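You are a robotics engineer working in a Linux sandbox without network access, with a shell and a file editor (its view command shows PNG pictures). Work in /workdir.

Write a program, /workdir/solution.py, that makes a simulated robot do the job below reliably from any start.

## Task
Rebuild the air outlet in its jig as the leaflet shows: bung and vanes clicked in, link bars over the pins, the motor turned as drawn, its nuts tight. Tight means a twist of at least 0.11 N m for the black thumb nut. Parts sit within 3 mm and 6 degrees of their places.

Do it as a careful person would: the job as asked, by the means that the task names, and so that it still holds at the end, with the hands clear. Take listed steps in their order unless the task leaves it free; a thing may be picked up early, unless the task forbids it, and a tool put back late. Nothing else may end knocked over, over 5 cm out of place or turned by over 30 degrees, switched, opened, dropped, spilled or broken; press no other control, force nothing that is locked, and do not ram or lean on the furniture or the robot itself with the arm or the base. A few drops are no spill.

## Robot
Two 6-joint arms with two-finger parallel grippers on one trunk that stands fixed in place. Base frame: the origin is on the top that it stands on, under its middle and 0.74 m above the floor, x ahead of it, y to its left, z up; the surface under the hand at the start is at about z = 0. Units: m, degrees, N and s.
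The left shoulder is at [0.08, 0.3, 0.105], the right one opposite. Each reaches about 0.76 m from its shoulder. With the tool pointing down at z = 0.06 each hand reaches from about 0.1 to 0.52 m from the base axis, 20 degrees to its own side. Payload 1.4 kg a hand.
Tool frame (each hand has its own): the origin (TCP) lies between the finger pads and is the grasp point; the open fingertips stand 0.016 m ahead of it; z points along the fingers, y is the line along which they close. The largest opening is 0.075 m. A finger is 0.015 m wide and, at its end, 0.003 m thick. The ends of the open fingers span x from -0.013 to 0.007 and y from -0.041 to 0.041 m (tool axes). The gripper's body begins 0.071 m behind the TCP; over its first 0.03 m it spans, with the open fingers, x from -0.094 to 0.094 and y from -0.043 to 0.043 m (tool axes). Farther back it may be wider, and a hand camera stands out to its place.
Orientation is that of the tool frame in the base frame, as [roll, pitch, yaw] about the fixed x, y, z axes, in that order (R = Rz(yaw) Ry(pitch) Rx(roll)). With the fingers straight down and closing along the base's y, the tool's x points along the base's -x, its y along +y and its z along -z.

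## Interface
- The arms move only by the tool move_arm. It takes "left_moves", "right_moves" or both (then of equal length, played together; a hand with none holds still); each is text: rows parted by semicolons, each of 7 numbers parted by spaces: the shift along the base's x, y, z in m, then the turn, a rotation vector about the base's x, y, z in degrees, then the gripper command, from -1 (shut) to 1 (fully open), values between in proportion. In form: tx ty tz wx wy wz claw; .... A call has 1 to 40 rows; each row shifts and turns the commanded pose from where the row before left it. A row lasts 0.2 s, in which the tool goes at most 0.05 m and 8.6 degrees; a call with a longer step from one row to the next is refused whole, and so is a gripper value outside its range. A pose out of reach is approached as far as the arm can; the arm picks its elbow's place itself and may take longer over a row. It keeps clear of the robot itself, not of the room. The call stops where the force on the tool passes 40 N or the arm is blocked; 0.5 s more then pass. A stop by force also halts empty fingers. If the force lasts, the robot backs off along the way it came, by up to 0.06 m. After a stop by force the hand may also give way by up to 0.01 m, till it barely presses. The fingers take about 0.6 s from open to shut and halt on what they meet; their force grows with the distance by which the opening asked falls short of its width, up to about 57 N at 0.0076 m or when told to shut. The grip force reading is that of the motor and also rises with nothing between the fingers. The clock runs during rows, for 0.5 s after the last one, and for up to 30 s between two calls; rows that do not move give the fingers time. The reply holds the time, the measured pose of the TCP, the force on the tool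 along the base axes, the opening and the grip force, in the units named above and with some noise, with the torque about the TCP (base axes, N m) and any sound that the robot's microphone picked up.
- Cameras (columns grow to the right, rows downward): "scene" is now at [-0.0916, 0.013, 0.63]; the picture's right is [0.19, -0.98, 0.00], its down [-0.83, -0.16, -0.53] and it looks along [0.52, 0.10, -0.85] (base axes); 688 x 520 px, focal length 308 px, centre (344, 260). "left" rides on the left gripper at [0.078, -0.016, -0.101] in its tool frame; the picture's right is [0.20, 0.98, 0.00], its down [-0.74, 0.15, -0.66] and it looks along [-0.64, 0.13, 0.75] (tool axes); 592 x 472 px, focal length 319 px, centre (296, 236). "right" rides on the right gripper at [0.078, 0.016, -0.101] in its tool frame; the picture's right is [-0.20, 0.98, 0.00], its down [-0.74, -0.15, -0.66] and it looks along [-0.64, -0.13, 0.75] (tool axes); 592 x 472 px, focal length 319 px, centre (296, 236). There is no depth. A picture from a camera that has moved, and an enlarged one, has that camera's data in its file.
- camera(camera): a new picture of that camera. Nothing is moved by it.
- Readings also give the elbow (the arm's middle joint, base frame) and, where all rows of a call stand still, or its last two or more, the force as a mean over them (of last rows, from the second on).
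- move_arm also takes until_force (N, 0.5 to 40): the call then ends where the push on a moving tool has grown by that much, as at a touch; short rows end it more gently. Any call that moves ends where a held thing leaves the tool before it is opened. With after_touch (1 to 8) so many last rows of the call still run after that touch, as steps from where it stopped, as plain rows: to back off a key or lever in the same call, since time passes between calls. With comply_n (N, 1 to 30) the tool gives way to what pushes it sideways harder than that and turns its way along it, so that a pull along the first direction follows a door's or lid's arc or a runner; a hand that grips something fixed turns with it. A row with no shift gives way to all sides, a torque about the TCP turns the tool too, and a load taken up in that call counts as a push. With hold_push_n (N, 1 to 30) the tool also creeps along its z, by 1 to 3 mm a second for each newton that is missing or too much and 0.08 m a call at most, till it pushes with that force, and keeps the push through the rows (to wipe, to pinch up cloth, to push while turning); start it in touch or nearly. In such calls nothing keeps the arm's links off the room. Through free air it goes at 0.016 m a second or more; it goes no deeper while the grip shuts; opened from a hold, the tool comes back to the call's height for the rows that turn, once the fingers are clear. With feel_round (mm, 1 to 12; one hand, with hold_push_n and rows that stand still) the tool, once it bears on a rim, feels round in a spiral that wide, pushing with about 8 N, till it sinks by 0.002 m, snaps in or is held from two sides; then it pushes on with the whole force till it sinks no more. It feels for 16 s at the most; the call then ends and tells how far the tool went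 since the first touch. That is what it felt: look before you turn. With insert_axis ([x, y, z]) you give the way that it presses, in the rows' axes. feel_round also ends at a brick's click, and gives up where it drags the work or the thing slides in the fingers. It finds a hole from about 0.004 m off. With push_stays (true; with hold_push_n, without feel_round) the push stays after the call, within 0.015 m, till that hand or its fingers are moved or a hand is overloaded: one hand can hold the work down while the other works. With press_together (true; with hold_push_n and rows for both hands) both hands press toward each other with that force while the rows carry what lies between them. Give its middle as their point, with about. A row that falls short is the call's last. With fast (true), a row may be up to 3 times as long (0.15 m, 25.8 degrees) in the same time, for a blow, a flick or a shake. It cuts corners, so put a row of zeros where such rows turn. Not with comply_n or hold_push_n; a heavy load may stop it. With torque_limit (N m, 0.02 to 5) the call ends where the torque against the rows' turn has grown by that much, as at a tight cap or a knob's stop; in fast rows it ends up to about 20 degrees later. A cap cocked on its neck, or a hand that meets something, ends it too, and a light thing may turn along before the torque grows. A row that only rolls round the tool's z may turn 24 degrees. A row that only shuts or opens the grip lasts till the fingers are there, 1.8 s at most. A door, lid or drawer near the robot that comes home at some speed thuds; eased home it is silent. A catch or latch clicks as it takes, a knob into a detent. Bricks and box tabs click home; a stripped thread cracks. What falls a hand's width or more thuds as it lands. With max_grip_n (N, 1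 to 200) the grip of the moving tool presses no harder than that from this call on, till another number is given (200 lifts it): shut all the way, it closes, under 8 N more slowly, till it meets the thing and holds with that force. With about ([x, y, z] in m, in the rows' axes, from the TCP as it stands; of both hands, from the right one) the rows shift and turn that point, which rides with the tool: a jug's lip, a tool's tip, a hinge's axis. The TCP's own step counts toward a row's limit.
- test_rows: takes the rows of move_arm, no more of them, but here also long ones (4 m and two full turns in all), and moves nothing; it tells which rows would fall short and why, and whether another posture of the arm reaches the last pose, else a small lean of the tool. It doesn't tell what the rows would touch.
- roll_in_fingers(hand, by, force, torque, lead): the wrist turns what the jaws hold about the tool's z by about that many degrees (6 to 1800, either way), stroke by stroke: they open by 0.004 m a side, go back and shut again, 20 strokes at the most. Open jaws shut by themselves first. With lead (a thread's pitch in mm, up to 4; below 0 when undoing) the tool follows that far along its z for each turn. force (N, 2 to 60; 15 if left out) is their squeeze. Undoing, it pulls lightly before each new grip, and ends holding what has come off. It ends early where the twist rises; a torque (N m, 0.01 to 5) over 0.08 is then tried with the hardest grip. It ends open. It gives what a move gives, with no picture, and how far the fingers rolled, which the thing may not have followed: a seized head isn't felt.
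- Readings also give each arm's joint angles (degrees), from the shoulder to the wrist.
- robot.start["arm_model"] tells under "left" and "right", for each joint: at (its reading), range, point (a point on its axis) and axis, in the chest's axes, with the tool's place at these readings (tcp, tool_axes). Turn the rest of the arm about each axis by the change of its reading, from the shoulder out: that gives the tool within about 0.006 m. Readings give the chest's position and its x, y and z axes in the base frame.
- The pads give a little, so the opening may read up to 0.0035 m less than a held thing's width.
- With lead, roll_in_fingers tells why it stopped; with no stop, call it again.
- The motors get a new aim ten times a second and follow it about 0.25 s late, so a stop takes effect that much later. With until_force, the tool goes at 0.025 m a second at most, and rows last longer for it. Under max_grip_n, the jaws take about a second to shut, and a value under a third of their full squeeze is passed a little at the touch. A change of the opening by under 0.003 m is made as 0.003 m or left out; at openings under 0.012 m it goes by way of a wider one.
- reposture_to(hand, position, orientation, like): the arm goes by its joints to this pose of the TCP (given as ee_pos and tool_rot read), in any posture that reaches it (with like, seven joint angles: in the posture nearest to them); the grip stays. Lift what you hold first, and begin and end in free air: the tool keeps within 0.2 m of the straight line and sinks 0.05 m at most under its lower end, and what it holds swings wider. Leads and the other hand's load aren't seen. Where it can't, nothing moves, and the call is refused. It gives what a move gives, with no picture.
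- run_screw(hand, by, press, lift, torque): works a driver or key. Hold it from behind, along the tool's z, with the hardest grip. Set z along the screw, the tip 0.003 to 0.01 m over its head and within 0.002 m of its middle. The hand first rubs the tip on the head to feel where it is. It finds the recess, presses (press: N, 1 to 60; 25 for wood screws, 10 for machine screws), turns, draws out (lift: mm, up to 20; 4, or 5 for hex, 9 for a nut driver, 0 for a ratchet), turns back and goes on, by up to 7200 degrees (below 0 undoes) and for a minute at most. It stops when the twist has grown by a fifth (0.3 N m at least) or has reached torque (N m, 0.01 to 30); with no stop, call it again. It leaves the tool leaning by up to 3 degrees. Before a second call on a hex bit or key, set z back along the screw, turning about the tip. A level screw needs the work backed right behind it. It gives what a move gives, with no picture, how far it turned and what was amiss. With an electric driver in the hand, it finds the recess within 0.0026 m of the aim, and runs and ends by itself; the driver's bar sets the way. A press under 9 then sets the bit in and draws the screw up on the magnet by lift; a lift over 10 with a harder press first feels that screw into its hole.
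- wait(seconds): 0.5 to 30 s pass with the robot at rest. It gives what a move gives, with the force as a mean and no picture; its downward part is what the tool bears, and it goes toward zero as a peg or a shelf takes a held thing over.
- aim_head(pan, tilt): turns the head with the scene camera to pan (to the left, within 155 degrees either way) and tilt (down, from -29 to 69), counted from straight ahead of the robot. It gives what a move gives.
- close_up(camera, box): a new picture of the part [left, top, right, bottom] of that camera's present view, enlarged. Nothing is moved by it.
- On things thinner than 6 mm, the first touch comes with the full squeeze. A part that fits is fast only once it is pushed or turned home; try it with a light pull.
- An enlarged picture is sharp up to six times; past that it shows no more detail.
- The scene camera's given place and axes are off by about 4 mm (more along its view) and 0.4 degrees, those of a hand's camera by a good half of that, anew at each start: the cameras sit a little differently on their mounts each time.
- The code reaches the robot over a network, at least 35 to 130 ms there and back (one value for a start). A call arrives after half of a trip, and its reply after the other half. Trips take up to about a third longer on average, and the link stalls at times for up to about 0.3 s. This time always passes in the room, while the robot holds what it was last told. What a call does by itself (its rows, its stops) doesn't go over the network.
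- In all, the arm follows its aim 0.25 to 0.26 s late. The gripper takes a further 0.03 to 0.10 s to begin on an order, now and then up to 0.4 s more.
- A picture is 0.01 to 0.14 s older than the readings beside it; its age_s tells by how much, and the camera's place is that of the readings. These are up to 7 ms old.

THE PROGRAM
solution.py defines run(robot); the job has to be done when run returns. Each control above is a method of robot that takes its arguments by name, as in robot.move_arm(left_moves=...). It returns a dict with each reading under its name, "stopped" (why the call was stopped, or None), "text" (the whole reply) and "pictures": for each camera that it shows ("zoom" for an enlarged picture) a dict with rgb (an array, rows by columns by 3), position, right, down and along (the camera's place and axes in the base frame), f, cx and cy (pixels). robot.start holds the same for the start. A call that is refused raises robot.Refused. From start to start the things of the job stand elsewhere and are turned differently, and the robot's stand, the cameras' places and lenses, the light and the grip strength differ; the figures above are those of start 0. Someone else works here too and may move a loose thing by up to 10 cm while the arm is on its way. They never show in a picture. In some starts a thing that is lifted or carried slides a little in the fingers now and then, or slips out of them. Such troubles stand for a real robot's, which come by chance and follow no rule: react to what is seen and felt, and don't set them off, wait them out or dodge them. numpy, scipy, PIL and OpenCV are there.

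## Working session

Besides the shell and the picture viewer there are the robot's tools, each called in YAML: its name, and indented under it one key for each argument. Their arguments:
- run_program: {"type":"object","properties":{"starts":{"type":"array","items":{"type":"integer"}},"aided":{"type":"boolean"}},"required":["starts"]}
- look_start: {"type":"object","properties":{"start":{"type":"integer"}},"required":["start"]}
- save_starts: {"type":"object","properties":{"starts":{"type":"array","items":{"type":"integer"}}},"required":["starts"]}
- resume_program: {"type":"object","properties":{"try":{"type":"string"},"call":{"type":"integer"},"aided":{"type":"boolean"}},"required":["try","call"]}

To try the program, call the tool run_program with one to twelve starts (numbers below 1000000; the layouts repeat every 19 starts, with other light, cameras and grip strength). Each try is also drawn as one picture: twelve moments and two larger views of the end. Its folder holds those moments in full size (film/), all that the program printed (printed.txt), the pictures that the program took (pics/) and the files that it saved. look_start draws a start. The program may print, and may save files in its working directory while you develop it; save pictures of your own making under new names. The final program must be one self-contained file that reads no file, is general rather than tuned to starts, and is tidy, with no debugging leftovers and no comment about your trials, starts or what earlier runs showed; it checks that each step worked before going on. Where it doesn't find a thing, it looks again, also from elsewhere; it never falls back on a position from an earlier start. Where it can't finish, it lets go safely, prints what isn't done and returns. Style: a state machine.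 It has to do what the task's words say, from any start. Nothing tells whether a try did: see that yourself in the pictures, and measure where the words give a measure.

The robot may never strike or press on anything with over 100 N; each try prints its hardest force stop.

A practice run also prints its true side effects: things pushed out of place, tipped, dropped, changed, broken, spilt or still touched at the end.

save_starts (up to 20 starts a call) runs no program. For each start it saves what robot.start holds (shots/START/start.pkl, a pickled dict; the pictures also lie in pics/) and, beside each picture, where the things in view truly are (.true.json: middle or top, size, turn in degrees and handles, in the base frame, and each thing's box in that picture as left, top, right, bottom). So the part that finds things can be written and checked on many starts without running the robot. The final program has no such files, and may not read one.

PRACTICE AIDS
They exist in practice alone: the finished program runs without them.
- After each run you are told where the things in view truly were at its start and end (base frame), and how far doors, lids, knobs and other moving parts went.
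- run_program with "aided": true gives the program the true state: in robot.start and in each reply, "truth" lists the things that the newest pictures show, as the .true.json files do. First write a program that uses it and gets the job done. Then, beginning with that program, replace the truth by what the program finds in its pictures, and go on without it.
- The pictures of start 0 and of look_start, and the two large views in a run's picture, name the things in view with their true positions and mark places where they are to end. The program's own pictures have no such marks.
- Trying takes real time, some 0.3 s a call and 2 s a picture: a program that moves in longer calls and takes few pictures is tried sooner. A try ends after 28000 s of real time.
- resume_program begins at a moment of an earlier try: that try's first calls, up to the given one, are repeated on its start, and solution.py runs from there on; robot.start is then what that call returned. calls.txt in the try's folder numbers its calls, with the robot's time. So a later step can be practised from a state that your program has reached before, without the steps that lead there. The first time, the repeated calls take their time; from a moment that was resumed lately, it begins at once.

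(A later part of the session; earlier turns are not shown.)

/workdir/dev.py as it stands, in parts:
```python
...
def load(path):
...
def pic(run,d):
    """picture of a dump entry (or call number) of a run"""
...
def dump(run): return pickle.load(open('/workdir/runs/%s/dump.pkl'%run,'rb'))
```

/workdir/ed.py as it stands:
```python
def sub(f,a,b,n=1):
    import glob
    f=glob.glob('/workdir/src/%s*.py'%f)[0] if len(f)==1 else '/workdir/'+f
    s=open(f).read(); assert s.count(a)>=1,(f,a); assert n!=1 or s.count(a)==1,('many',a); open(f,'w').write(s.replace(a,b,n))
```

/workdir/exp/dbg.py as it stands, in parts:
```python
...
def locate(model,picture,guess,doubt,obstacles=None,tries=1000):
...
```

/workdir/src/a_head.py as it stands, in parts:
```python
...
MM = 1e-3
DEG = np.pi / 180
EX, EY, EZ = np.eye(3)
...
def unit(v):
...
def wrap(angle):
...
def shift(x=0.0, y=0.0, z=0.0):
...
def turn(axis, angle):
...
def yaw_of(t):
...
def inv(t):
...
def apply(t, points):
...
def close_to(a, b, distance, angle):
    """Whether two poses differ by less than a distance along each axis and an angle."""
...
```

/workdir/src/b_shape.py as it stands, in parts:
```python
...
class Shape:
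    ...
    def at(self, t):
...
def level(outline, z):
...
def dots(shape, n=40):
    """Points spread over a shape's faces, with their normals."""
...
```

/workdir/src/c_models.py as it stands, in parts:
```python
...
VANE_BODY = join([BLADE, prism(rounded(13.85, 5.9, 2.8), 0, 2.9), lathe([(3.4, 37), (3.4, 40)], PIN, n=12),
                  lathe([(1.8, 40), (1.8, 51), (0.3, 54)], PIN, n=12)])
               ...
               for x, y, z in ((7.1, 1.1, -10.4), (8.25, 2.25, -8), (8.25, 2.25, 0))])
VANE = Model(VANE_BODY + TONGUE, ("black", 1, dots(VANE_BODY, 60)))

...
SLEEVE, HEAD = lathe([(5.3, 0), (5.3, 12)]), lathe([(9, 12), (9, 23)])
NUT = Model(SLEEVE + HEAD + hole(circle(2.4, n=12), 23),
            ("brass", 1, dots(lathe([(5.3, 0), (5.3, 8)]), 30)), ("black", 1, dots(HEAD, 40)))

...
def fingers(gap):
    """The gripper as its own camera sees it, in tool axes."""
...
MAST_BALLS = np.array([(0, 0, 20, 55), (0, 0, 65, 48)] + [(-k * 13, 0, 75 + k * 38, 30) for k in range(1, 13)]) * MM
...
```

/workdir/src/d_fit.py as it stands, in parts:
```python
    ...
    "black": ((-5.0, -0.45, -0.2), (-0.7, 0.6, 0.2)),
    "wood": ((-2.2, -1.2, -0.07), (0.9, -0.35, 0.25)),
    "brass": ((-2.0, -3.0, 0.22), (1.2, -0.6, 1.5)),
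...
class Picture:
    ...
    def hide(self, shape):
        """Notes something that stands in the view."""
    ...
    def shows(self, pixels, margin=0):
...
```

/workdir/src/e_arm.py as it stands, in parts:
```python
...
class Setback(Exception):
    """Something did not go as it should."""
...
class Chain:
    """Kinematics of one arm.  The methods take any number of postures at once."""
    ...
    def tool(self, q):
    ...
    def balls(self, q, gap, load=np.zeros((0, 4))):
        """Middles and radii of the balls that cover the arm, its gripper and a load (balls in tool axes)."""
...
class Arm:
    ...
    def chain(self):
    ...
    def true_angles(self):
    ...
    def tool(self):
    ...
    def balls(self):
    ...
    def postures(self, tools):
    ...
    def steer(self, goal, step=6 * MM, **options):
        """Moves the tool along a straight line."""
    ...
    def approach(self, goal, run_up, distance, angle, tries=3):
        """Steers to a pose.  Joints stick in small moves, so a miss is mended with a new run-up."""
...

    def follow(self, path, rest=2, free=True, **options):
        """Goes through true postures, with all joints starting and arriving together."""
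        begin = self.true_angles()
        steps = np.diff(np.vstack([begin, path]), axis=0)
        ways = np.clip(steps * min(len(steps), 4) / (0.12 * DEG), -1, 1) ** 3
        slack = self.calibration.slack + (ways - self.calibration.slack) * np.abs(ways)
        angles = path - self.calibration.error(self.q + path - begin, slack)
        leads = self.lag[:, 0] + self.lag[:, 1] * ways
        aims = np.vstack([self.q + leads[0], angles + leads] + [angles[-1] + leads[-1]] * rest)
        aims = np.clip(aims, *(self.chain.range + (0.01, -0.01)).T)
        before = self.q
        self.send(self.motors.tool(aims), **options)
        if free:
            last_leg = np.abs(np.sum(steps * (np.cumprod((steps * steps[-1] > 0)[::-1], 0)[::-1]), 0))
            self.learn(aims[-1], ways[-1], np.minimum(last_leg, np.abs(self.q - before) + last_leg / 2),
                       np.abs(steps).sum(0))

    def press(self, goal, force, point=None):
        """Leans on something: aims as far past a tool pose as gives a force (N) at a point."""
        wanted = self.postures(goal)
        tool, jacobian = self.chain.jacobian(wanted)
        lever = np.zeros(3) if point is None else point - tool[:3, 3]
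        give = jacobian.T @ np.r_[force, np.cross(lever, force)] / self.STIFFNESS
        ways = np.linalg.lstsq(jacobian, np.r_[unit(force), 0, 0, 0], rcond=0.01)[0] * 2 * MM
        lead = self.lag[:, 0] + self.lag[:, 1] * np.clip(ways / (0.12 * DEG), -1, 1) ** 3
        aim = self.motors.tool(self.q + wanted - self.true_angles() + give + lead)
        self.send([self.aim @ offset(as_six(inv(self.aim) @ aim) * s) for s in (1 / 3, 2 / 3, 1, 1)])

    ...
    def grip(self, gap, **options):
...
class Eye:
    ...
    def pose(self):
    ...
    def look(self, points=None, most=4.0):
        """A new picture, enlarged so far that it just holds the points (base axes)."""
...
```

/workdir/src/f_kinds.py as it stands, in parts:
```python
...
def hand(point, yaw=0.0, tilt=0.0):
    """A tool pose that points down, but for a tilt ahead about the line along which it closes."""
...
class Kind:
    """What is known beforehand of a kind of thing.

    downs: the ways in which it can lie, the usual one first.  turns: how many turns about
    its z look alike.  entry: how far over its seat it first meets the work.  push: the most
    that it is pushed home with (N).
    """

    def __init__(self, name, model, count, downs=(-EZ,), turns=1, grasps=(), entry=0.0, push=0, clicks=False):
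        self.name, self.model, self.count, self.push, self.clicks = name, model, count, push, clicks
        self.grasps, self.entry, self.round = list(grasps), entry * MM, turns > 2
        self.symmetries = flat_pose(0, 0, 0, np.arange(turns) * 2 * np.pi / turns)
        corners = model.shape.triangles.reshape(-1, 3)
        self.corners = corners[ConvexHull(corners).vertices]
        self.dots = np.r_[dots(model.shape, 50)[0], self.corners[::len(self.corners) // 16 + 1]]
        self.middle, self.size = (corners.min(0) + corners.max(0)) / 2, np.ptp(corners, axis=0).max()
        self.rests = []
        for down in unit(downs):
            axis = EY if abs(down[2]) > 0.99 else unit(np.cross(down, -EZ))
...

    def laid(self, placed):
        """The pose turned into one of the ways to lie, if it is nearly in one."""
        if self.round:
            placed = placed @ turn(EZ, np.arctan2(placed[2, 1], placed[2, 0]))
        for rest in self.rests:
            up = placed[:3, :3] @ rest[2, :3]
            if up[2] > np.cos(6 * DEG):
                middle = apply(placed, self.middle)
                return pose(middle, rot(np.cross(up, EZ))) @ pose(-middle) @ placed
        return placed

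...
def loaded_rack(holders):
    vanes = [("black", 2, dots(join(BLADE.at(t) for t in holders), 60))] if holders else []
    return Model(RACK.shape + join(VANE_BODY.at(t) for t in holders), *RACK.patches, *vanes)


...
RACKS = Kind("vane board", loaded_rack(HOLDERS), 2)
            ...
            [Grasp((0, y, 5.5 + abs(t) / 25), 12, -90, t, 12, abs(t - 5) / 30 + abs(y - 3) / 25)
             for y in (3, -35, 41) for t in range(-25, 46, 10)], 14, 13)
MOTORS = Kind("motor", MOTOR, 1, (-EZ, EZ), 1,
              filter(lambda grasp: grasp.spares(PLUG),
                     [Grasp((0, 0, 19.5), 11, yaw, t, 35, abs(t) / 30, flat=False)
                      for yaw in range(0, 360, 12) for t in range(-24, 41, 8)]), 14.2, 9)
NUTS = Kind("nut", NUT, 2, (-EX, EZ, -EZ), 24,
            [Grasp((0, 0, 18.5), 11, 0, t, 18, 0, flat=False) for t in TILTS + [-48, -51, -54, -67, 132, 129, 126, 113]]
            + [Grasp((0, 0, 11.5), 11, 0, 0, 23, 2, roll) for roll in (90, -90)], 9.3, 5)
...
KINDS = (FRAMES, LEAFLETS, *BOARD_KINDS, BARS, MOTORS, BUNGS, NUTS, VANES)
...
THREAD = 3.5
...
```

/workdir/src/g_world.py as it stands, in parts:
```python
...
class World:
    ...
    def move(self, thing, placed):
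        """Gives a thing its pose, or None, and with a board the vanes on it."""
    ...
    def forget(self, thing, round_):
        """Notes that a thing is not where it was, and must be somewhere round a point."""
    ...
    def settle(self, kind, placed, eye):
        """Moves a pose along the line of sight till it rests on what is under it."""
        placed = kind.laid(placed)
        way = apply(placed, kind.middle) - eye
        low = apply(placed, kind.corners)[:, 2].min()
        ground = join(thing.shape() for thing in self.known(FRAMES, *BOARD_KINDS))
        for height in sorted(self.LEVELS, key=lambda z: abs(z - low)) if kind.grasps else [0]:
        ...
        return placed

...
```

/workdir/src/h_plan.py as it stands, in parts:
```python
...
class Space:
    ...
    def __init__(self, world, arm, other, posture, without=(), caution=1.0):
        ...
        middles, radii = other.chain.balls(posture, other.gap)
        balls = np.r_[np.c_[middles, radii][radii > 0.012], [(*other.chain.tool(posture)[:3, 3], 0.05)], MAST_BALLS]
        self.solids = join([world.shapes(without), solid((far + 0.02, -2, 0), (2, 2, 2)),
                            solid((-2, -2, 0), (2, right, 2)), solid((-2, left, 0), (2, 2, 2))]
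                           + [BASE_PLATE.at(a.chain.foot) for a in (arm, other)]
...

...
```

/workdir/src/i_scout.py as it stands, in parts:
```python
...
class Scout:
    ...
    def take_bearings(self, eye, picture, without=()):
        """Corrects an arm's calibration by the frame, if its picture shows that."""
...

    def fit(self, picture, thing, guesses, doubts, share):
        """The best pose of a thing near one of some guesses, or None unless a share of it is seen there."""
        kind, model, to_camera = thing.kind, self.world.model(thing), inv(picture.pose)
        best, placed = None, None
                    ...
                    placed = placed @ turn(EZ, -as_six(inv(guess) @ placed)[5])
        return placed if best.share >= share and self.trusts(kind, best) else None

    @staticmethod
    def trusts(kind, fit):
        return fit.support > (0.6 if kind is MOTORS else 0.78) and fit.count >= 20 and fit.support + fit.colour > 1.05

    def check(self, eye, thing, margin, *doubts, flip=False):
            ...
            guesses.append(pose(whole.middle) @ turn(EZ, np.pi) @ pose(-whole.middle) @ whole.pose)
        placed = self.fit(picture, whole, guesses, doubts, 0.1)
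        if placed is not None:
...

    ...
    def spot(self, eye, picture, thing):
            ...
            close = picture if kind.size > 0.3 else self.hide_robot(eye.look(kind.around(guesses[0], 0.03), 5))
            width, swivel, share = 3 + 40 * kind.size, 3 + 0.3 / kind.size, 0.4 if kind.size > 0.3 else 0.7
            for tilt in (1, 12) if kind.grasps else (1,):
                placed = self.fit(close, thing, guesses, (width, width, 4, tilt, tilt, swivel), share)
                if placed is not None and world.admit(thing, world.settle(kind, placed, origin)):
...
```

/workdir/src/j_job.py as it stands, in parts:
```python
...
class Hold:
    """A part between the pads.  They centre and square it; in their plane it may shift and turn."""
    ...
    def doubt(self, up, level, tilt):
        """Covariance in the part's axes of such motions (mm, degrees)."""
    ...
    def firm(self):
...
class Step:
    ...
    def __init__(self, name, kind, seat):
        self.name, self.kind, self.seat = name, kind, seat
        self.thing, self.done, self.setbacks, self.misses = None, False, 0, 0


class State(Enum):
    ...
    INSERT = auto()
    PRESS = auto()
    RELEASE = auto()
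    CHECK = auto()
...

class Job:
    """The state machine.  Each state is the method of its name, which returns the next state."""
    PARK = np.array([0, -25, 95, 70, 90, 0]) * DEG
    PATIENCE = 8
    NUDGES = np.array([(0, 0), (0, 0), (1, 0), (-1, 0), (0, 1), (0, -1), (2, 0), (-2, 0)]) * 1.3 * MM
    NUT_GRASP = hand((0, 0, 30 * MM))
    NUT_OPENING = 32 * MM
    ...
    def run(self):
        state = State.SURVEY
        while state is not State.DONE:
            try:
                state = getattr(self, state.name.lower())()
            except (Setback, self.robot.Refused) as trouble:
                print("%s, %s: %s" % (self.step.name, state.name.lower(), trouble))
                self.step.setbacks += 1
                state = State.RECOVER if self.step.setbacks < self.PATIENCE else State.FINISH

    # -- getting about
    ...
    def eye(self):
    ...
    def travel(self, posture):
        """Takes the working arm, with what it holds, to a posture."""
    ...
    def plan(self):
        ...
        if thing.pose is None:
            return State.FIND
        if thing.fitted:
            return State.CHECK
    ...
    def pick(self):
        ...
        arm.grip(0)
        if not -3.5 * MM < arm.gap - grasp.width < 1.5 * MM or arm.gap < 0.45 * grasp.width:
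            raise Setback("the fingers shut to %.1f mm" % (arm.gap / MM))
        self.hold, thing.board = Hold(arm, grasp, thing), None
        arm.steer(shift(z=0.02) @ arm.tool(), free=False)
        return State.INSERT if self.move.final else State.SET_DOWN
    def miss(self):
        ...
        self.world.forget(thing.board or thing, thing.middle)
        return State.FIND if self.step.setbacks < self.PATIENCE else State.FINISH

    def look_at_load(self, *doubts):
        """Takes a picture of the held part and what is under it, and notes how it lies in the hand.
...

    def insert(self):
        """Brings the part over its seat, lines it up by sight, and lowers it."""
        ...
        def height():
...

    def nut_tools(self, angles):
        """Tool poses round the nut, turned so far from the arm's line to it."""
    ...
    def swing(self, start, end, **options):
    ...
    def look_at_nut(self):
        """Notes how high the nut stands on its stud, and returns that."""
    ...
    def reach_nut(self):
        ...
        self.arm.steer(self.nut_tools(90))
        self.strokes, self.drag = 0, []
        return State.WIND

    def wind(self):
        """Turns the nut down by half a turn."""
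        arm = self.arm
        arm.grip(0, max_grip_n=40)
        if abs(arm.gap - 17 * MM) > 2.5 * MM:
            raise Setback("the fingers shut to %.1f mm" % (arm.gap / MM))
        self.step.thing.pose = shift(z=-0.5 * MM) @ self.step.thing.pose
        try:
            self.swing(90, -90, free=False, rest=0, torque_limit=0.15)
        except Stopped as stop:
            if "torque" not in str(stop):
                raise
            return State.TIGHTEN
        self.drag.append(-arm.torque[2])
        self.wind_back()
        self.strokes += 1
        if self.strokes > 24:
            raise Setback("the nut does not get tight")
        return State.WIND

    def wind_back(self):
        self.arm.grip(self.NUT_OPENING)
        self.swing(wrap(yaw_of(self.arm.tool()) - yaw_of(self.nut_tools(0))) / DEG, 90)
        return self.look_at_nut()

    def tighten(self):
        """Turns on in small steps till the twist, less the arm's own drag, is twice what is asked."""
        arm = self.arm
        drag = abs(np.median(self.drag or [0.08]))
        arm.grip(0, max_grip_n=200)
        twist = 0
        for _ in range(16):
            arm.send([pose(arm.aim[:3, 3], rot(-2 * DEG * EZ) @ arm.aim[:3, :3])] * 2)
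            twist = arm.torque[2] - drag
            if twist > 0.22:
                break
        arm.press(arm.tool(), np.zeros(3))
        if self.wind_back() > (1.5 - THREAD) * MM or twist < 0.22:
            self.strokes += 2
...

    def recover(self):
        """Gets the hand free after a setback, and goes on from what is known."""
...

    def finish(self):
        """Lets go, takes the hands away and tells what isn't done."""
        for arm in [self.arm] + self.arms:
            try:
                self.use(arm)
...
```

```bash
cd /workdir; sed -n '80,200p' dev.py; cat build.py; cat tmp/dry.py; cat src/a_head.py
```

```text
        if best is None or sc[i]>best[0]:
            c=o.pixels.mean(0); a,b=unit(pic.ray(c)),unit(pic.ray(c+d[i]))
            best=(sc[i],pose(rotation=rot(np.cross(a,b)))@T)
    return best[1]
def robust(sh,p,T,doubt,reach=60,turns=(-4,-2,0,2,4),scales=(0.94,1,1.06),obst=None):
    best=None
    for s in scales:
        G=T.copy(); G[:3,3]*=s
        G=coarse(sh,p,G,obst,reach=reach,turns=turns)
        f=fit_shape(sh,[p],G,doubt,obst,reach=(14,10,6,4,3))
        if best is None or f.support>best.support: best=f
    return best
def crop(im,pic,T,half=130,k=1,P=(0,0,0)):
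    c=((pic.project(apply(T,np.array(P)*MM))+.5)*k).astype(int); im=cv2.copyMakeBorder(im,400,400,400,400,0); c+=400
    return im[c[1]-half:c[1]+half,c[0]-half:c[0]+half]
_PM={}
def pic(run,d):
    """picture of a dump entry (or call number) of a run"""
    if run not in _PM:
        calls=[int(l.split()[0]) for l in open('/workdir/runs/%s/calls.txt'%run) if l.split()[-1] in('camera','close_up')]
        fs=sorted((f for f in glob.glob('/workdir/runs/%s/pics/*.png'%run) if not os.path.basename(f).startswith('000')),key=lambda f:int(os.path.basename(f).split('_')[0]))
        _PM[run]=dict(zip(calls,fs))
    if not isinstance(d,dict): return load(_PM[run][d])
    p=load(_PM[run][d['call']]); p.pose=d['pose']; p.tints-=np.float32(d['cast']); return p
def dump(run): return pickle.load(open('/workdir/runs/%s/dump.pkl'%run,'rb'))
"""python3 build.py [exp.py] : src/* (+ experiment) -> solution.py"""
import glob,sys
s=''.join(open(f).read() for f in sorted(glob.glob('/workdir/src/*.py')))
for f in sys.argv[1:]: s+='\n\n'+open(f).read()
open('/workdir/solution.py','w').write(s); compile(s,'solution.py','exec'); print(len(s.splitlines()),'lines')
"""whole job on the kinematic mock, perception replaced by truth"""
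import sys; sys.path.insert(0,'tmp')
import dev; from truth import *
from mock import Mock
import time
def desc(m,T):
    z=T[:3,2]; return '%s(%d,%d l%d)'%(m.arm.side[0],*(T[:2,3]*1000),np.degrees(np.arccos(-z[2])))
class M(Mock):
    def reply(s):
        r=Mock.reply(s); j=getattr(s,'job',None)
        for h in s.c:
            if s.g[h]==-1 and j: r[h+'_finger_gap']=(j.move.grasp.width-.001) if not j.step.thing.fitted or j.hold else .017
            r[h+'_wrist_torque']=[0,0,.05+.4*(getattr(j,'strokes',0)>1)]
        r['heard']='snap' if j and j.hold and j.hold.placed()[2,3]<j.move.put[2,3]+.0002 else None
        return r
    def move_arm(s,**k):
        s.calls+=1; r=Mock.move_arm(s,**k)
        if 'torque_limit' in k and s.job.strokes>1:
            r['stopped']='the torque grew; the commanded pose is now the measured one'; h=s.job.arm.side; s.aim[h]=s.c[h].tool(s.q[h]); s.job.step.thing.pose=shift(z=-.0035)@s.job.seat
        return r
for n in map(int,sys.argv[1:]):
    r=M(n); r.calls=0; j=r.job=Job(r); fill(j.world,n); out=['%d:'%n]
    j.steps=[s for k,s in enumerate(j.steps) if sum(t.kind is s.kind for t in j.steps[:k])<len(j.world.known(s.kind))]
    Scout.survey=lambda s,e:True; Scout.check=lambda s,e,t,*a,**k:(t.fitted and a[1]==1 and setattr(t,'pose',j.move.put)) or True; Job.look_at_load=lambda *a:True; Eye.find_mount=lambda s:True
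    j.search=lambda f,m:True
    pick=j.pick
    def p():
        m=j.move; th=j.step.thing
        if th.kind is VANES: out.append('v%s%d c%.1f'%(m.arm.side[0],np.degrees(np.arccos(-m.grasp.pose[2,2])),m.cost))
        else: out.append('| %s %s>%s c%.1f'%(th.kind.name[:2],desc(m,th.pose@m.grasp.pose),desc(m,m.put@m.grasp.pose)[1:],m.cost))
        return pick()
    j.pick=p; t0=time.time(); j.run(); print(' '.join(out),'t%.0f sim%.0f calls %d'%(time.time()-t0,r.t,r.calls))
"""Rebuilds the air conditioner outlet in its jig: bung, vanes, link bars, motor, nuts.

Parts are found in the pictures by fitting the outlines of small 3-D models.  The hand
cameras see the held part and the outlet frame together, and the arms are steered by
the difference between the two, with their joint friction made up for.  Units: m, rad.
"""
from enum import Enum, auto

import cv2
import numpy as np
from scipy import ndimage
from scipy.linalg import block_diag
from scipy.sparse.csgraph import dijkstra
from scipy.spatial import ConvexHull
from scipy.spatial.transform import Rotation

MM = 1e-3
DEG = np.pi / 180
EX, EY, EZ = np.eye(3)
OPEN = 75 * MM


# ---------------------------------------------------------------------------- poses

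def rot(vector):
    """Rotation matrix of a rotation vector."""
    return cv2.Rodrigues(np.array(vector, float))[0]


def rotvec(matrix):
    return Rotation.from_matrix(matrix[:3, :3]).as_rotvec()


def square(matrix):
    """The rotation nearest to a matrix of rounded numbers."""
    return Rotation.from_matrix(np.array(matrix, float)).as_matrix()


def unit(v):
    v = np.asarray(v, float)
    return v / (np.linalg.norm(v, axis=-1, keepdims=True) + 1e-12)


def wrap(angle):
    return (angle + np.pi) % (2 * np.pi) - np.pi


def pose(position=(0, 0, 0), rotation=None):
    t = np.eye(4)
    t[:3, 3] = position
    if rotation is not None:
        t[:3, :3] = rotation
    return t


def shift(x=0.0, y=0.0, z=0.0):
    return pose((x, y, z))


def turn(axis, angle):
    return pose(rotation=rot(np.asarray(axis) * angle))


def flat_pose(x, y, z, yaw):
    """The pose, or poses, of a thing that is only turned about the vertical."""
    x, y, z, yaw = np.broadcast_arrays(x, y, z, yaw)
    c, s, o = np.cos(yaw), np.sin(yaw), np.zeros(x.shape)
    return np.stack([c, -s, o, x, s, c, o, y, o, o, o + 1, z, o, o, o, o + 1], -1).reshape(x.shape + (4, 4))


def yaw_of(t):
    return np.arctan2(t[1, 0], t[0, 0])


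def inv(t):
    return pose(-t[:3, :3].T @ t[:3, 3], t[:3, :3].T)


def apply(t, points):
    return np.asarray(points, float) @ t[:3, :3].T + t[:3, 3]


def offset(six):
    """Pose of a shift and a rotation vector."""
    return pose(six[:3], rot(six[3:]))


def as_six(t):
    return np.r_[t[:3, 3], rotvec(t)]


def close_to(a, b, distance, angle):
    """Whether two poses differ by less than a distance along each axis and an angle."""
    return np.all(np.abs(a[:3, 3] - b[:3, 3]) < distance) and np.linalg.norm(rotvec(inv(a) @ b)) < angle


def adjoint(t):
    """Turns a small shift and turn, given in the axes t, into the same motion in those t stands in."""
    r = t[:3, :3]
    return np.block([[r, np.cross(t[:3, 3], r.T).T], [0 * r, r]])


def spread(*values, of=None):
    """Covariance of three errors in mm and three in degrees.

    They are along and about a thing's own axes or, given its pose, the axes it stands in.
    """
    axes = np.kron(np.eye(2), np.eye(3) if of is None else of[:3, :3])
    return axes.T @ np.diag(np.square(np.multiply(values, [MM, MM, MM, DEG, DEG, DEG]))) @ axes
```

```bash
cd /workdir; cat > tmp/mast.py <<'E'
from dev import *
import sys
for run in sys.argv[1:]:
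    n=int(run.split('start')[1])%19
    start=pickle.load(open('shots/%d/start.pkl'%n,'rb'))
    C={s:Chain(start,s) for s in('left','right')}; last={s:Job.PARK for s in C}
    rows=[]
    for d in dump(run):
        if d['what']!='follow': continue
        c=C[d['side']]; last[d['side']]=d['q']; o='left' if d['side']=='right' else 'right'
        m,r=c.balls(d['q'],.034); m,r=m[3:],r[3:]
        dm=np.linalg.norm(m[:,None]-MAST_BALLS[:,:3],axis=2)-r[:,None]-MAST_BALLS[:,3]
        m2,r2=C[o].balls(last[o],.05); do=np.linalg.norm(m[:,None]-m2,axis=2)-r[:,None]-r2
        miss=(c.tool(d['true'])-c.tool(d['path'][-1]))[:3,3]*1000
        if d['state'] in('pick','set_down','release','survey','find') and (dm.min()<.07 or do.min()<.07):
            i=np.unravel_index(dm.argmin(),dm.shape)
            rows.append((d['call'],d['side'],d['state'],'mast %.0f'%(dm.min()*1000),(m[i[0]]*1000).round(),i[1],'other %.0f'%(do.min()*1000),miss.round(1)))
        if d['state']=='insert' and do.min()<.12: rows.append((d['call'],d['side'],d['state'],'other %.0f'%(do.min()*1000),miss.round(1)))
    print(run)
    for r in rows[:60:1]: print(*r)
E
cp tmp/mast.py ./_m.py; python3 _m.py 022_start13 | head -64;  python3 _m.py 022_start6 022_start15 | awk 'NR%3==0' | head -30; rm _m.py
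```

```text
022_start13
63 right survey mast 124 [126.  23. 266.] 4 other 51 [ -0.8  -1.1 -11.3]
81 right insert other 45 [0.2 3.1 5.8]
83 right insert other 50 [ 0.4 -0.1  1.6]
85 right insert other 45 [-0.3 -0.1 -0.9]
86 right insert other 51 [-0.7 -1.1 -4. ]
87 right insert other 45 [-0.4  0.3 -0.2]
88 right insert other 49 [-0.2  1.   0.9]
89 right insert other 45 [-0.5 -0.1  0.6]
90 right insert other 51 [-0.8 -0.5 -2.7]
91 right insert other 54 [-1.3 -1.3  7.5]
100 right insert other 51 [ -5.1  -1.6 -16. ]
102 right insert other 51 [-0.9 -2.3 -4.1]
104 right insert other 46 [-1.  -1.4  1.4]
105 right insert other 48 [-0.4  2.3  3.3]
106 right insert other 46 [-0.1  1.4  1. ]
107 right insert other 50 [-0.7 -0.   0.8]
108 right insert other 54 [-1.5 -1.3  6.9]
111 right set_down mast -13 [ 20. -25. 133.] 2 other 113 [-5.   2.2 -4.4]
113 right set_down mast -16 [ 22. -22. 125.] 2 other 109 [-4.8  3.6  8.6]
119 left pick mast 34 [ 57. -35. 131.] 1 other 165 [-2.4  2.1 -4.7]
122 left pick mast 37 [ 80. -10. 107.] 1 other 168 [-3.5  3.6 -2.1]
125 left pick mast 32 [ 76.  -5. 105.] 1 other 166 [-2.1  1.5 -4.6]
128 left pick mast 39 [ 78. -11. 112.] 1 other 166 [-2.5 -2.6  1. ]
131 left pick mast 36 [ 78.  -4. 109.] 1 other 169 [-0.7  1.6 -0.8]
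134 left pick mast 38 [ 79.  -7. 111.] 1 other 169 [-1.1  0.   0.2]
137 left pick mast 37 [ 80.  -7. 108.] 1 other 168 [-1.4  0.7 -1. ]
140 left pick mast 40 [ 82.  -8. 109.] 1 other 170 [-0.2  0.5 -0.4]
143 left pick mast 17 [ 63. -18. 107.] 1 other 161 [-1.  -0.2 -0.8]
145 left pick mast -6 [ 39. -20.  98.] 1 other 165 [-0.7 -0.6  5. ]
146 left pick mast -2 [ 37. -14. 107.] 1 other 171 [-2.2  6.1  2.7]
147 left pick mast -4 [ 38. -22. 101.] 1 other 166 [-4.3  3.2  8.7]
148 left pick mast 1 [ 38. -15. 110.] 1 other 173 [-4.9 10.8  6.1]
149 left pick mast -2 [ 38. -22. 104.] 1 other 169 [-5.8  5.2 11.7]
151 left pick mast 45 [92.  9. 85.] 1 other 166 [0.2 3.2 5.7]
154 left pick mast 42 [90. 16. 80.] 1 other 166 [-3.   0.6  6.2]
157 left pick mast 40 [88. 14. 79.] 1 other 166 [-1.4 -0.   5.3]
160 left pick mast 40 [87.  6. 87.] 1 other 169 [-2.1 -2.4  6.8]
163 left pick mast 41 [87. 20. 81.] 1 other 166 [-3.5 -0.7  2.1]
166 left pick mast 39 [87.  8. 84.] 1 other 170 [-2.6  0.1  3.7]
169 left pick mast 38 [86. 12. 81.] 1 other 171 [-7.2  5.5  1.3]
172 left pick mast 38 [86.  9. 82.] 1 other 171 [-3.   1.7  1.6]
175 left pick mast 44 [91. 11. 78.] 1 other 160 [ -2.  -10.2   9.7]
178 left pick mast 39 [87. 12. 81.] 1 other 169 [-4.5  0.7  1.3]
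181 left pick mast 36 [84. 12. 80.] 1 other 173 [-5.4  3.9 -0.2]
184 left pick mast 34 [83.  9. 81.] 1 other 172 [-6.5  0.2  0.2]
187 left pick mast 18 [ 66.  -1. 108.] 1 other 165 [-9.1  1.9  0.7]
189 left pick mast 9 [ 60. -17.  95.] 1 other 163 [-0.7 -0.9  4.8]
190 left pick mast 14 [ 57. -13. 111.] 1 other 166 [-5.6  4.9  7.2]
191 left pick mast 2 [ 56. -12.  90.] 1 other 163 [-7.7  4.9 -2. ]
192 left pick mast 13 [ 61. -13. 104.] 1 other 166 [-2.7  3.9  1. ]
193 left pick mast 1 [ 54. -13.  91.] 1 other 162 [-7.2  3.4  0.1]
195 left pick mast 42 [ 86.  -7. 106.] 1 other 171 [ 0.8  5.1 -2.4]
207 right pick mast 64 [ 46.  94. 184.] 3 other 137 [ 3.1 -0.9 -0.8]
210 right pick mast 66 [ 47.  95. 186.] 3 other 135 [2.5 0.6 1.4]
216 right pick mast 63 [ 46.  95. 179.] 3 other 134 [ 3.6 -1.7 -4.6]
222 right pick mast 62 [ 44.  93. 185.] 3 other 138 [-0.  -0.6  0.3]
228 right pick mast 63 [ 44.  94. 186.] 3 other 137 [ 0.2 -0.8  0.3]
234 right pick mast 62 [ 43.  94. 183.] 3 other 136 [ 0.2 -0.4 -2.1]
240 right pick mast 62 [ 42.  95. 185.] 3 other 136 [-0.4  0.3 -0.3]
246 right pick mast 62 [ 43.  94. 184.] 3 other 137 [ 0.2 -0.7 -1. ]
55 left pick mast 152 [149. 122. 299.] 5 other 50 [-2.8 -1.3  2.3]
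64 left pick mast 151 [151. 118. 295.] 5 other 52 [-2.9 -1.   1.4]
73 left pick mast 70 [107. -77. 128.] 1 other 29 [-1.5 -0.4 -2. ]
82 left pick mast 73 [112. -76. 129.] 1 other 29 [ 0.6  0.1 -0.7]
91 left pick mast 77 [118. -74. 129.] 1 other 29 [-0.8  0.5 -1.6]
100 left pick mast 76 [118. -73. 130.] 1 other 30 [-0.2  1.1  0.1]
109 left pick mast 74 [113. -76. 130.] 1 other 29 [ 0.2  0.2 -0.4]
118 left pick mast 82 [121. -75. 136.] 1 other 28 [ 1.7 -4.5  7.3]
127 left pick mast 94 [144. -66. 131.] 1 other 31 [ 1.  -0.5  0.4]
136 left pick mast 95 [143. -68. 131.] 1 other 31 [ 0.5 -1.1  1.1]
145 left pick mast 151 [154. 116. 291.] 5 other 53 [0.3 0.5 0.4]
154 left pick mast 92 [143. -66. 127.] 1 other 31 [ 0.7  1.3 -4. ]
163 left pick mast 78 [118. -75. 132.] 1 other 28 [-1.  -0.8  1.6]
172 left pick mast 73 [114. -74. 129.] 1 other 30 [-0.4  1.4 -2. ]
181 left pick mast 152 [155. 115. 290.] 5 other 52 [0.2 1.  3.5]
190 left pick mast 153 [145. 127. 304.] 5 other 51 [-0.8  0.7  2.7]
199 left pick mast 151 [153. 117. 293.] 5 other 51 [ 0.2 -1.6  0.9]
208 left pick mast 152 [150. 121. 298.] 5 other 54 [-2.6  0.7 -0.6]
217 left pick mast 94 [142. -68. 132.] 1 other 31 [ 1.7 -3.   3.3]
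226 left pick mast 152 [147. 123. 301.] 5 other 52 [-0.7  2.   0.8]
72 left pick mast 77 [116.   3. 165.] 1 other 65 [ 5.1 -1.   3.3]
540 right find mast 59 [ 27. -57. 292.] 6 other 241 [ 1.  -0.1 -1.3]
749 right find mast 59 [ 22. -65. 292.] 6 other 246 [-4.7 -7.6 -0.6]
```

```bash
cd /workdir; cat > _d.py <<'E'
from dev import *
import sys
K={k.name:k for k in KINDS}
rng=np.random.default_rng(1)
for run in sys.argv[1:]:
    seen={}
    for d in dump(run):
        if d['what']!='fit' or d['state'] not in('pick','check'): continue
        key=(d['kind'],d['state'],d['doubts']); seen[key]=seen.get(key,0)+1
        if seen[key]>3: continue
        k=K[d['kind']]; p=pic(run,d); p.hide(fingers(d['gap']).at(inv(d['mount'])))
        m=loaded_rack(d['holders']) if k is RACKS else k.model
        out=[]
        for t in range(3):
            a=rng.uniform(0,6.28); r=max(.025,.45*k.size) if k.size<.1 else .03
            g=shift(r*np.cos(a),r*np.sin(a))@d['T']
            f=locate(m,p,inv(p.pose)@g,k.doubt(g,*d['doubts']))
            far=np.linalg.norm((p.pose@f.pose)[:3,3]-d['T'][:3,3])*1000
            if far>5: out.append('%.2f/%.2f/%d'%(f.support,f.colour,f.count))
        print(run[-2:],d['call'],d['kind'],d['state'],d['doubts'][0],'TRUE %.2f/%.2f/%d'%(d['sup'],d['col'],d['n']),'decoys',*out,flush=True)
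E
python3 _d.py 022_start15 > tmp/d15.txt & python3 _d.py 022_start6 > tmp/d6.txt; wait; cat tmp/d15.txt tmp/d6.txt; for r in 022_start15 022_start6 021_start14 021_start6; do grep "fit vane" runs/$r/log.txt | awk '{print $3,$4,$5,$6,$7,$8,$9,$10}' | grep -v "board" | awk '{printf "%s/%s ", $4,$7} END{print ""}'; done
```

```text
15 74 bung pick 7 TRUE 0.97/0.99/179 decoys
15 76 bung pick 1.5 TRUE 0.95/0.98/226 decoys 0.11/0.06/15 0.03/0.46/16 0.00/0.00/0
15 113 bung check 1 TRUE 0.88/0.95/173 decoys 0.05/0.01/9 0.20/0.00/49 0.10/0.33/31
15 116 vane board pick 7 TRUE 0.87/0.69/524 decoys
15 118 vane board pick 1.5 TRUE 0.94/0.56/542 decoys 0.11/0.32/43 0.26/0.45/75 0.11/0.44/65
15 139 vane check 1 TRUE 0.95/0.19/189 decoys 0.25/0.16/52 0.06/0.13/9 0.09/0.01/26
15 142 vane board pick 7 TRUE 0.92/0.78/561 decoys
15 144 vane board pick 1.5 TRUE 0.94/0.62/559 decoys 0.29/0.54/157 0.14/0.45/63 0.20/0.47/102
15 161 vane check 1 TRUE 0.89/0.18/182 decoys 0.22/0.01/47 0.04/0.15/9 0.18/0.14/50
15 164 vane board pick 7 TRUE 0.81/0.76/454 decoys
15 166 vane board pick 1.5 TRUE 0.95/0.64/564 decoys 0.18/0.51/111 0.15/0.35/68 0.09/0.45/46
15 181 vane check 1 TRUE 0.88/0.23/185 decoys 0.17/0.01/24 0.01/0.01/2 0.15/0.04/21
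15 366 link bar pick 7 TRUE 1.00/0.95/256 decoys 0.99/0.77/239
15 368 link bar pick 1.5 TRUE 0.89/0.86/231 decoys 0.15/0.19/28 0.72/0.04/124 0.17/0.16/25
15 388 link bar check 1 TRUE 0.97/0.88/223 decoys 0.12/0.17/15 0.72/0.80/172 0.67/0.01/154
15 392 link bar pick 7 TRUE 1.00/0.95/243 decoys 0.75/0.89/209
15 394 link bar pick 1.5 TRUE 0.99/0.88/229 decoys 0.44/0.06/47 0.46/0.16/67 0.65/0.77/166
15 429 link bar check 1 TRUE 0.98/0.81/230 decoys 0.21/0.58/39 0.43/0.28/125 0.27/0.43/48
15 433 motor pick 7 TRUE 0.71/0.98/332 decoys
15 435 motor pick 1.5 TRUE 0.72/0.96/406 decoys 0.03/0.25/16 0.04/0.22/18 0.10/0.25/35
15 462 motor check 1 TRUE 0.62/0.82/263 decoys 0.15/0.51/52 0.17/0.43/60 0.12/0.53/33
15 465 nut pick 7 TRUE 0.89/0.54/103 decoys
15 467 nut pick 1.5 TRUE 0.81/0.42/127 decoys 0.12/0.06/12 0.26/0.46/45 0.01/0.18/6
15 484 nut check 1 TRUE 0.74/0.11/104 decoys 0.10/0.05/12 0.16/0.01/20 0.22/0.11/21
15 485 nut check 1 TRUE 0.96/0.02/61 decoys 0.11/0.17/6 0.19/0.01/10 0.33/0.02/18
15 503 nut pick 7 TRUE 0.77/0.10/98 decoys
t6 54 bung pick 7 TRUE 0.98/0.96/169 decoys
t6 57 bung pick 7 TRUE 0.97/0.99/169 decoys
t6 60 bung pick 7 TRUE 0.99/0.99/172 decoys
t6 371 bung pick 1.5 TRUE 0.96/0.95/193 decoys 0.01/0.01/2 0.13/0.82/24 0.05/0.03/7
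t6 389 bung check 1 TRUE 0.91/0.89/152 decoys 0.15/0.00/24 0.09/0.00/12 0.11/0.00/22
t6 392 vane board pick 7 TRUE 0.91/0.72/542 decoys
t6 394 vane board pick 1.5 TRUE 0.95/0.59/553 decoys 0.07/0.44/36 0.14/0.48/79 0.50/0.44/122
t6 411 vane check 1 TRUE 0.89/0.23/186 decoys 0.24/0.04/34 0.31/0.26/56 0.27/0.20/43
t6 414 vane board pick 7 TRUE 0.96/0.79/559 decoys
t6 416 vane board pick 1.5 TRUE 0.92/0.67/560 decoys 0.31/0.55/197 0.10/0.32/83 0.15/0.52/85
t6 433 vane check 1 TRUE 0.91/0.40/187 decoys 0.20/0.20/49 0.22/0.07/27 0.07/0.05/13
t6 436 vane board pick 7 TRUE 0.96/0.80/510 decoys
t6 438 vane board pick 1.5 TRUE 0.91/0.68/552 decoys 0.18/0.47/100 0.15/0.50/90 0.13/0.43/70
t6 457 vane check 1 TRUE 0.95/0.47/197 decoys 0.33/0.13/53 0.05/0.03/12 0.05/0.12/6
0.95/0.19 0.89/0.18 0.88/0.23 0.86/0.20 0.88/0.40 0.92/0.45 0.88/0.37 0.84/0.30 
0.89/0.23 0.91/0.40 0.95/0.47 
0.85/0.45 0.95/0.44 0.95/0.45 
0.86/0.35 0.92/0.23 0.94/0.26 0.93/0.30 0.95/0.25 0.95/0.25 0.93/0.23 0.94/0.34 0.35/0.33 0.58/0.22 0.48/0.35 0.29/0.88 0.00/0.70 0.17/0.52 0.23/0.43 0.05/0.56 0.05/0.45 0.37/0.40 0.18/0.46 0.31/0.41 0.55/0.44 0.46/0.50 0.18/0.49 0.07/0.70 0.56/0.32 0.27/0.35 0.02/0.53 0.15/0.04 0.30/0.35 0.30/0.48 0.22/0.39 0.19/0.45 0.31/0.55 0.16/0.42 0.29/0.47 0.27/0.24 0.08/0.50 0.26/0.47 0.33/0.13 0.16/0.51 0.04/0.49 0.30/0.42 0.00/0.09 0.22/0.41 0.21/0.27 0.56/0.47 0.45/0.46 0.33/0.30 0.15/0.62 0.00/0.54 0.28/0.50 
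```

```bash
cd /workdir; cp -r src tmp/src_ctx7a; cat > _e.py <<'E'
from ed import sub
# colours
sub('d','''    "wood": ((-2.2''','''    "grey": ((-1.2, -0.2, -0.08), (0.0, 0.2, 0.08)),
    "wood": ((-2.2''')
sub('c','("black", 1, dots(VANE_BODY, 60))','("black|grey", 1, dots(VANE_BODY, 60))')
sub('c','("black", 1, dots(HEAD, 40))','("black|grey", 1, dots(HEAD, 40))')
sub('f','[("black", 2, dots','[("black|grey", 2, dots')
# kinds
sub('f','''    that it is pushed home with (N).
    """

    def __init__(self, name, model, count, downs=(-EZ,), turns=1, grasps=(), entry=0.0, push=0, clicks=False):
        self.name, self.model, self.count, self.push, self.clicks = name, model, count, push, clicks
''','''    that it is pushed home with (N).  plain: the share of its outline that a good view shows.
    """

    def __init__(self, name, model, count, downs=(-EZ,), turns=1, grasps=(), entry=0.0, push=0, clicks=False,
                 plain=0.76):
        self.name, self.model, self.count, self.push, self.clicks, self.plain = name, model, count, push, clicks, plain
''')
sub('f','''    def laid(self, placed):
        """The pose turned into one of the ways to lie, if it is nearly in one."""
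        if self.round:
            placed = placed @ turn(EZ, np.arctan2(placed[2, 1], placed[2, 0]))
        for rest in self.rests:
            up = placed[:3, :3] @ rest[2, :3]
''','''    def squared(self, placed):
        """The pose of a round thing spun till its y is level."""
        return placed @ turn(EZ, np.arctan2(placed[2, 1], placed[2, 0])) if self.round else placed

    def sits(self, placed, seat, distance, angle):
        """Whether a pose is near a seat, in any of the turns that look alike."""
        if self.round:
            placed = placed @ turn(EZ, -yaw_of(inv(seat) @ placed))
        return any(close_to(placed @ alike, seat, distance, angle) for alike in self.symmetries)

    def laid(self, placed):
        """The pose turned into one of the ways to lie, if it is nearly in one."""
        for rest in self.rests:
            up = self.squared(placed)[:3, :3] @ rest[2, :3]
''')
sub('f','for t in range(-25, 46, 10)], 14, 13)','for t in range(-25, 46, 10)], 14, 13, plain=0.92)')
sub('f','for t in range(-24, 41, 8)]), 14.2, 9)','for t in range(-24, 41, 8)]), 14.2, 9, plain=0.6)')
sub('g','        placed = kind.laid(placed)\n','        placed = kind.laid(kind.squared(placed))\n')
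# scout
sub('i','''    def fit(self, picture, thing, guesses, doubts, share):
        """The best pose of a thing near one of some guesses, or None unless a share of it is seen there."""
''','''    def fit(self, picture, thing, guesses, doubts, expected):
        """The best pose of a thing near one of some guesses, or None.  Less is asked of what was expected there."""
        share = 0.1 if expected else 0.4 if thing.kind.size > 0.3 else 0.7
''')
sub('i','''        return placed if best.share >= share and self.trusts(kind, best) else None

    @staticmethod
    def trusts(kind, fit):
        return fit.support > (0.6 if kind is MOTORS else 0.78) and fit.count >= 20 and fit.support + fit.colour > 1.05
''','''        support = best.support + 0.2 * expected
        trusted = best.share >= share and best.count >= 20 and support > kind.plain and support + best.colour > 1.05
        return placed if trusted else None
''')
sub('i','placed = self.fit(picture, whole, guesses, doubts, 0.1)','placed = self.fit(picture, whole, guesses, doubts, True)')
sub('i','''            width, swivel, share = 3 + 40 * kind.size, 3 + 0.3 / kind.size, 0.4 if kind.size > 0.3 else 0.7
''','''            width, swivel = 3 + 40 * kind.size, 3 + 0.3 / kind.size
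''')
sub('i','(width, width, 4, tilt, tilt, swivel), share)','(width, width, 4, tilt, tilt, swivel), False)')
# mast margin
sub('h','''        balls = np.r_[np.c_[middles, radii][radii > 0.012], [(*other.chain.tool(posture)[:3, 3], 0.05)], MAST_BALLS]
''','''        balls = np.r_[np.c_[middles, radii][radii > 0.012], [(*other.chain.tool(posture)[:3, 3], 0.05)],
                      MAST_BALLS + (0, 0, 0, 0.008 + 0.022 * caution)]
''')
# arm: force while following
sub('e','''    def follow(self, path, rest=2, free=True, **options):
        """Goes through true postures, with all joints starting and arriving together."""
''','''    def give(self, q, force, point):
        """How far the aims have to lead the joints for a force (N) at a point."""
        tool, jacobian = self.chain.jacobian(q)
        return jacobian.T @ np.r_[force, np.cross(point - tool[:3, 3], force)] / self.STIFFNESS

    def follow(self, path, rest=2, free=True, give=0, **options):
        """Goes through true postures, with all joints starting and arriving together."""
''')
sub('e','leads = self.lag[:, 0] + self.lag[:, 1] * ways\n','leads = self.lag[:, 0] + self.lag[:, 1] * ways + give\n')
sub('e','''        tool, jacobian = self.chain.jacobian(wanted)
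        lever = np.zeros(3) if point is None else point - tool[:3, 3]
        give = jacobian.T @ np.r_[force, np.cross(lever, force)] / self.STIFFNESS
        ways = np.linalg.lstsq(jacobian, np.r_''','''        give = self.give(wanted, force, goal[:3, 3] if point is None else point)
        ways = np.linalg.lstsq(self.chain.jacobian(wanted)[1], np.r_''')
# job
sub('j','''        self.thing, self.done, self.setbacks, self.misses = None, False, 0, 0
''','''        self.thing, self.done = None, False
        self.setbacks = self.effort = 0
        self.drags = []
''')
sub('j','    PRESS = auto()\n','    FEEL = auto()\n    PRESS = auto()\n')
sub('j','''    PATIENCE = 8
    NUDGES = np.array([(0, 0), (0, 0), (1, 0), (-1, 0), (0, 1), (0, -1), (2, 0), (-2, 0)]) * 1.3 * MM
''','''    MOST_SETBACKS, MOST_STATES = 8, 110
    SPIRAL = 2.2 * MM * np.array([(0, 0), (0, 1), (1, 1), (1, 0), (1, -1), (0, -1), (-1, -1), (-1, 0), (-1, 1), (0, 0),
                                  (1, 0), (2, 0.5), (2, -0.5), (1, 0), (-1, 0), (-2, -0.5), (-2, 0.5), (-1, 0), (0, 0)])
''')
sub('j','''        while state is not State.DONE:
            try:
''','''        while state is not State.DONE:
            self.step.effort += 1
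            if self.step.effort > self.MOST_STATES or self.step.setbacks >= self.MOST_SETBACKS:
                state = State.FINISH
            try:
''')
sub('j','''                state = State.RECOVER if self.step.setbacks < self.PATIENCE else State.FINISH
''','''                state = State.RECOVER
''')
sub('j','''        if not -3.5 * MM < arm.gap - grasp.width < 1.5 * MM or arm.gap < 0.45 * grasp.width:
            raise Setback("the fingers shut to %.1f mm" % (arm.gap / MM))
        self.hold, thing.board = Hold(arm, grasp, thing), None
''','''        if arm.gap < 0.45 * grasp.width:
            thing.board = None
            self.world.forget(thing, thing.middle)
            raise Setback("the fingers shut on nothing")
        if not -3.5 * MM < arm.gap - grasp.width < 1.5 * MM:
            raise Setback("the fingers shut to %.1f mm" % (arm.gap / MM))
        self.hold, thing.board, arm.clicked = Hold(arm, grasp, thing), None, False
        if self.move.final and thing.kind.sits(thing.pose, self.seat, 4.5 * MM, 6 * DEG):
            return State.PRESS
''')
sub('j','''        return State.FIND if self.step.setbacks < self.PATIENCE else State.FINISH
''','''        return State.FIND
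''')
s=open('src/j_job.py').read()
a=s.index('    def insert(self):'); b=s.index('    def nut_tools(self')
s=s[:a]+'''    def height(self):
        """How far the held part is over its seat."""
        return self.hold.placed()[2, 3] - self.move.put[2, 3]

    def insert(self):
        """Brings the part over its seat, lines it up by sight, and lowers it."""
        arm, hold, put, entry = self.arm, self.hold, self.move.put, self.step.kind.entry
        self.travel(arm.postures(shift(z=entry + 0.014) @ put @ inv(hold.pose)))
        self.look_at_load((1, 1, 1.5), (5, 1.5, 4), (8, 6, 12))
        over = shift(z=entry + 0.004) @ put
        arm.steer(over @ inv(hold.pose))
        if not self.look_at_load((0.7, 0.7, 1), (5, 1.5, 4)) and not self.scout.take_bearings(
                self.eye, self.eye.look(), [hold.thing]):
            raise Setback("the frame is not seen")
        arm.approach(over @ inv(hold.pose), -0.009 * EZ, np.array([1, 0.9, 4]) * MM, 1.2 * DEG, 2)
        arm.steer(shift(z=0.002) @ put @ inv(hold.pose), 3 * MM, free=False)
        arm.press(arm.tool(), -4 * EZ, put[:3, 3])
        return State.FEEL if self.height() > 0.5 * entry else State.PRESS

    def feel(self):
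        """Slides the part about on the rim that it stands on, till it sinks."""
        arm, hold, put = self.arm, self.hold, self.move.put
        rim = self.height()
        for point in self.SPIRAL[:10 if self.step.kind is NUTS else None]:
            goal = shift(*point, self.height()) @ put
            force = 2 * unit((goal - hold.placed())[:3, 3]) - 5 * EZ
            arm.steer(goal @ inv(hold.pose), 1.2 * MM, free=False, rest=1,
                      give=arm.give(arm.true_angles(), force, goal[:3, 3]))
            rim = max(rim, self.height())
            if self.height() < rim - 3.5 * MM:
                break
        return State.PRESS

    def press(self):
        """Pushes the part home, harder and harder; if it stays high, it is lifted for a new try."""
        arm, hold, kind = self.arm, self.hold, self.step.kind
        home = arm.tool()
        for force in range(5, kind.push + 1, 4):
            if arm.clicked or (not kind.clicks and self.height() < 0.5 * MM):
                break
            home[2, 3] = arm.tool()[2, 3] - np.clip(self.height(), None, 3 * MM)
            try:
                arm.press(home, -force * EZ, self.move.put[:3, 3])
            except Stopped:
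                break
        for _ in range(1 if self.height() < 2.5 * MM else 2):
            home[2, 3] = arm.tool()[2, 3] - min(self.height(), 0)
            arm.press(home, np.zeros(3))
        if not hold.firm():
            raise Setback("the part has slipped out")
        touch = self.height()
        if touch > 2.5 * MM and not (kind.clicks and arm.clicked):
            arm.steer(shift(z=kind.entry + 0.005) @ arm.tool(), free=False)
            hold.pose = inv(arm.tool()) @ shift(z=min(kind.entry - touch, 0)) @ hold.placed()
            raise Setback("it stands %.0f mm over its seat" % (touch / MM))
        if kind.clicks and not arm.clicked:
            print("%s: no click was heard" % self.step.name)
        hold.thing.fitted = True
        return State.RELEASE

    def release(self):
        hold, self.hold = self.hold, None
        hold.thing.pose = self.move.put
        self.arm.grip(hold.grasp.opening)
        self.arm.steer(self.arm.tool() @ shift(z=-0.03), 8 * MM, free=False)
        return State.PLAN

    def check(self):
        """Looks whether the part sits where it should."""
        step, thing, seat = self.step, self.step.thing, self.move.put
        clicked = step.kind.clicks and self.arm.clicked
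        for margin in (0.025, 0.07):
            seen = self.scout.check(self.eye, thing, margin, 1, 1, 2, 1.5, 1.5, 1.5)
            if seen and step.kind.sits(thing.pose, seat, np.array([3, 3, 5.5 if step.kind is NUTS else 3]) * MM, 6 * DEG):
                break
        else:
            thing.fitted = clicked
            if not clicked and not seen:
                return self.miss()
            if not clicked:
                raise Setback("it does not sit in its place")
            print("%s: it clicked in, but the picture does not bear that out" % step.name)
        if step.kind is NUTS:
            return State.REACH_NUT
        thing.pose, thing.fast, step.done = seat, step.kind.clicks, True
        return State.CHOOSE

'''+s[b:]
a=s.index('        self.strokes, self.drag = 0, []'); b=s.index('    def recover(self):')
s=s[:a]+'''        return State.WIND

    def take_nut(self, force):
        self.arm.grip(0, max_grip_n=force)
        if abs(self.arm.gap - 17 * MM) > 2.5 * MM:
            raise Setback("the fingers shut to %.1f mm" % (self.arm.gap / MM))

    def wind_back(self):
        """Lets go of the nut and turns the hand back; returns how far the nut is from the end of its thread."""
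        self.arm.grip(self.NUT_OPENING, max_grip_n=200)
        self.swing(wrap(yaw_of(self.arm.tool()) - yaw_of(self.nut_tools(0))) / DEG, 90)
        return self.look_at_nut() + THREAD * MM

    def wind(self):
        """Turns the nut down by half a turn, or till it resists."""
        self.take_nut(40)
        self.step.thing.pose = shift(z=-0.5 * MM) @ self.step.thing.pose
        try:
            self.swing(90, -90, free=False, rest=0, torque_limit=0.15)
            self.step.drags.append(self.arm.torque[2])
            resists = self.arm.torque[2] > np.median(self.step.drags) + 0.1
        except Stopped:
            resists = True
        return State.TIGHTEN if self.wind_back() < 1.5 * MM and resists else State.WIND

    def tighten(self):
        """Turns on in small steps till the twist, less the arm's own drag, is twice what is asked."""
        arm = self.arm
        drag = np.clip(np.median(self.step.drags or [0.08]), 0.03, 0.2)
        self.take_nut(200)
        tight = False
        for angle in range(90, 0, -6):
            self.swing(angle, angle - 6, free=False, rest=1)
            tight = arm.torque[2] - drag > 0.22
            if tight:
                break
        arm.press(arm.tool(), np.zeros(3))
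        if self.wind_back() > 1.5 * MM or not tight:
            return State.WIND
        arm.steer(shift(z=0.03) @ arm.tool(), 8 * MM, free=False)
        self.step.done = True
        return State.CHOOSE

'''+s[b:]
s=s.replace('''    def finish(self):
        """Lets go, takes the hands away and tells what isn't done."""
        for arm in [self.arm] + self.arms:
''','''    def let_go(self):
        """Lowers what the hand holds till it rests on something, and opens the hand."""
        arm, hold, self.hold = self.arm, self.hold, None
        if hold:
            low = apply(hold.placed(), hold.thing.kind.corners)[:, 2].min()
            with suppress(Setback, self.robot.Refused):
                arm.steer(shift(z=-low) @ arm.tool(), free=False, until_force=6)
            hold.thing.pose = hold.placed()
        with suppress(Setback, self.robot.Refused):
            self.recover()

    def finish(self):
        """Lets go, takes the hands away and tells what isn't done."""
        self.let_go()
        for arm in [self.arm] + self.arms:
''')
open('src/j_job.py','w').write(s)
sub('a','from enum import Enum, auto\n','from contextlib import suppress\nfrom enum import Enum, auto\n')
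E
python3 _e.py; rm _e.py; grep -n "stopped\|torque" runs/018_start19/printed.txt runs/019_start19/printed.txt 2>/dev/null | head -8; sed -n 1,60p exp/e5.py | grep -n "torque_limit\|max_grip" 
```

```text
(no output)
```

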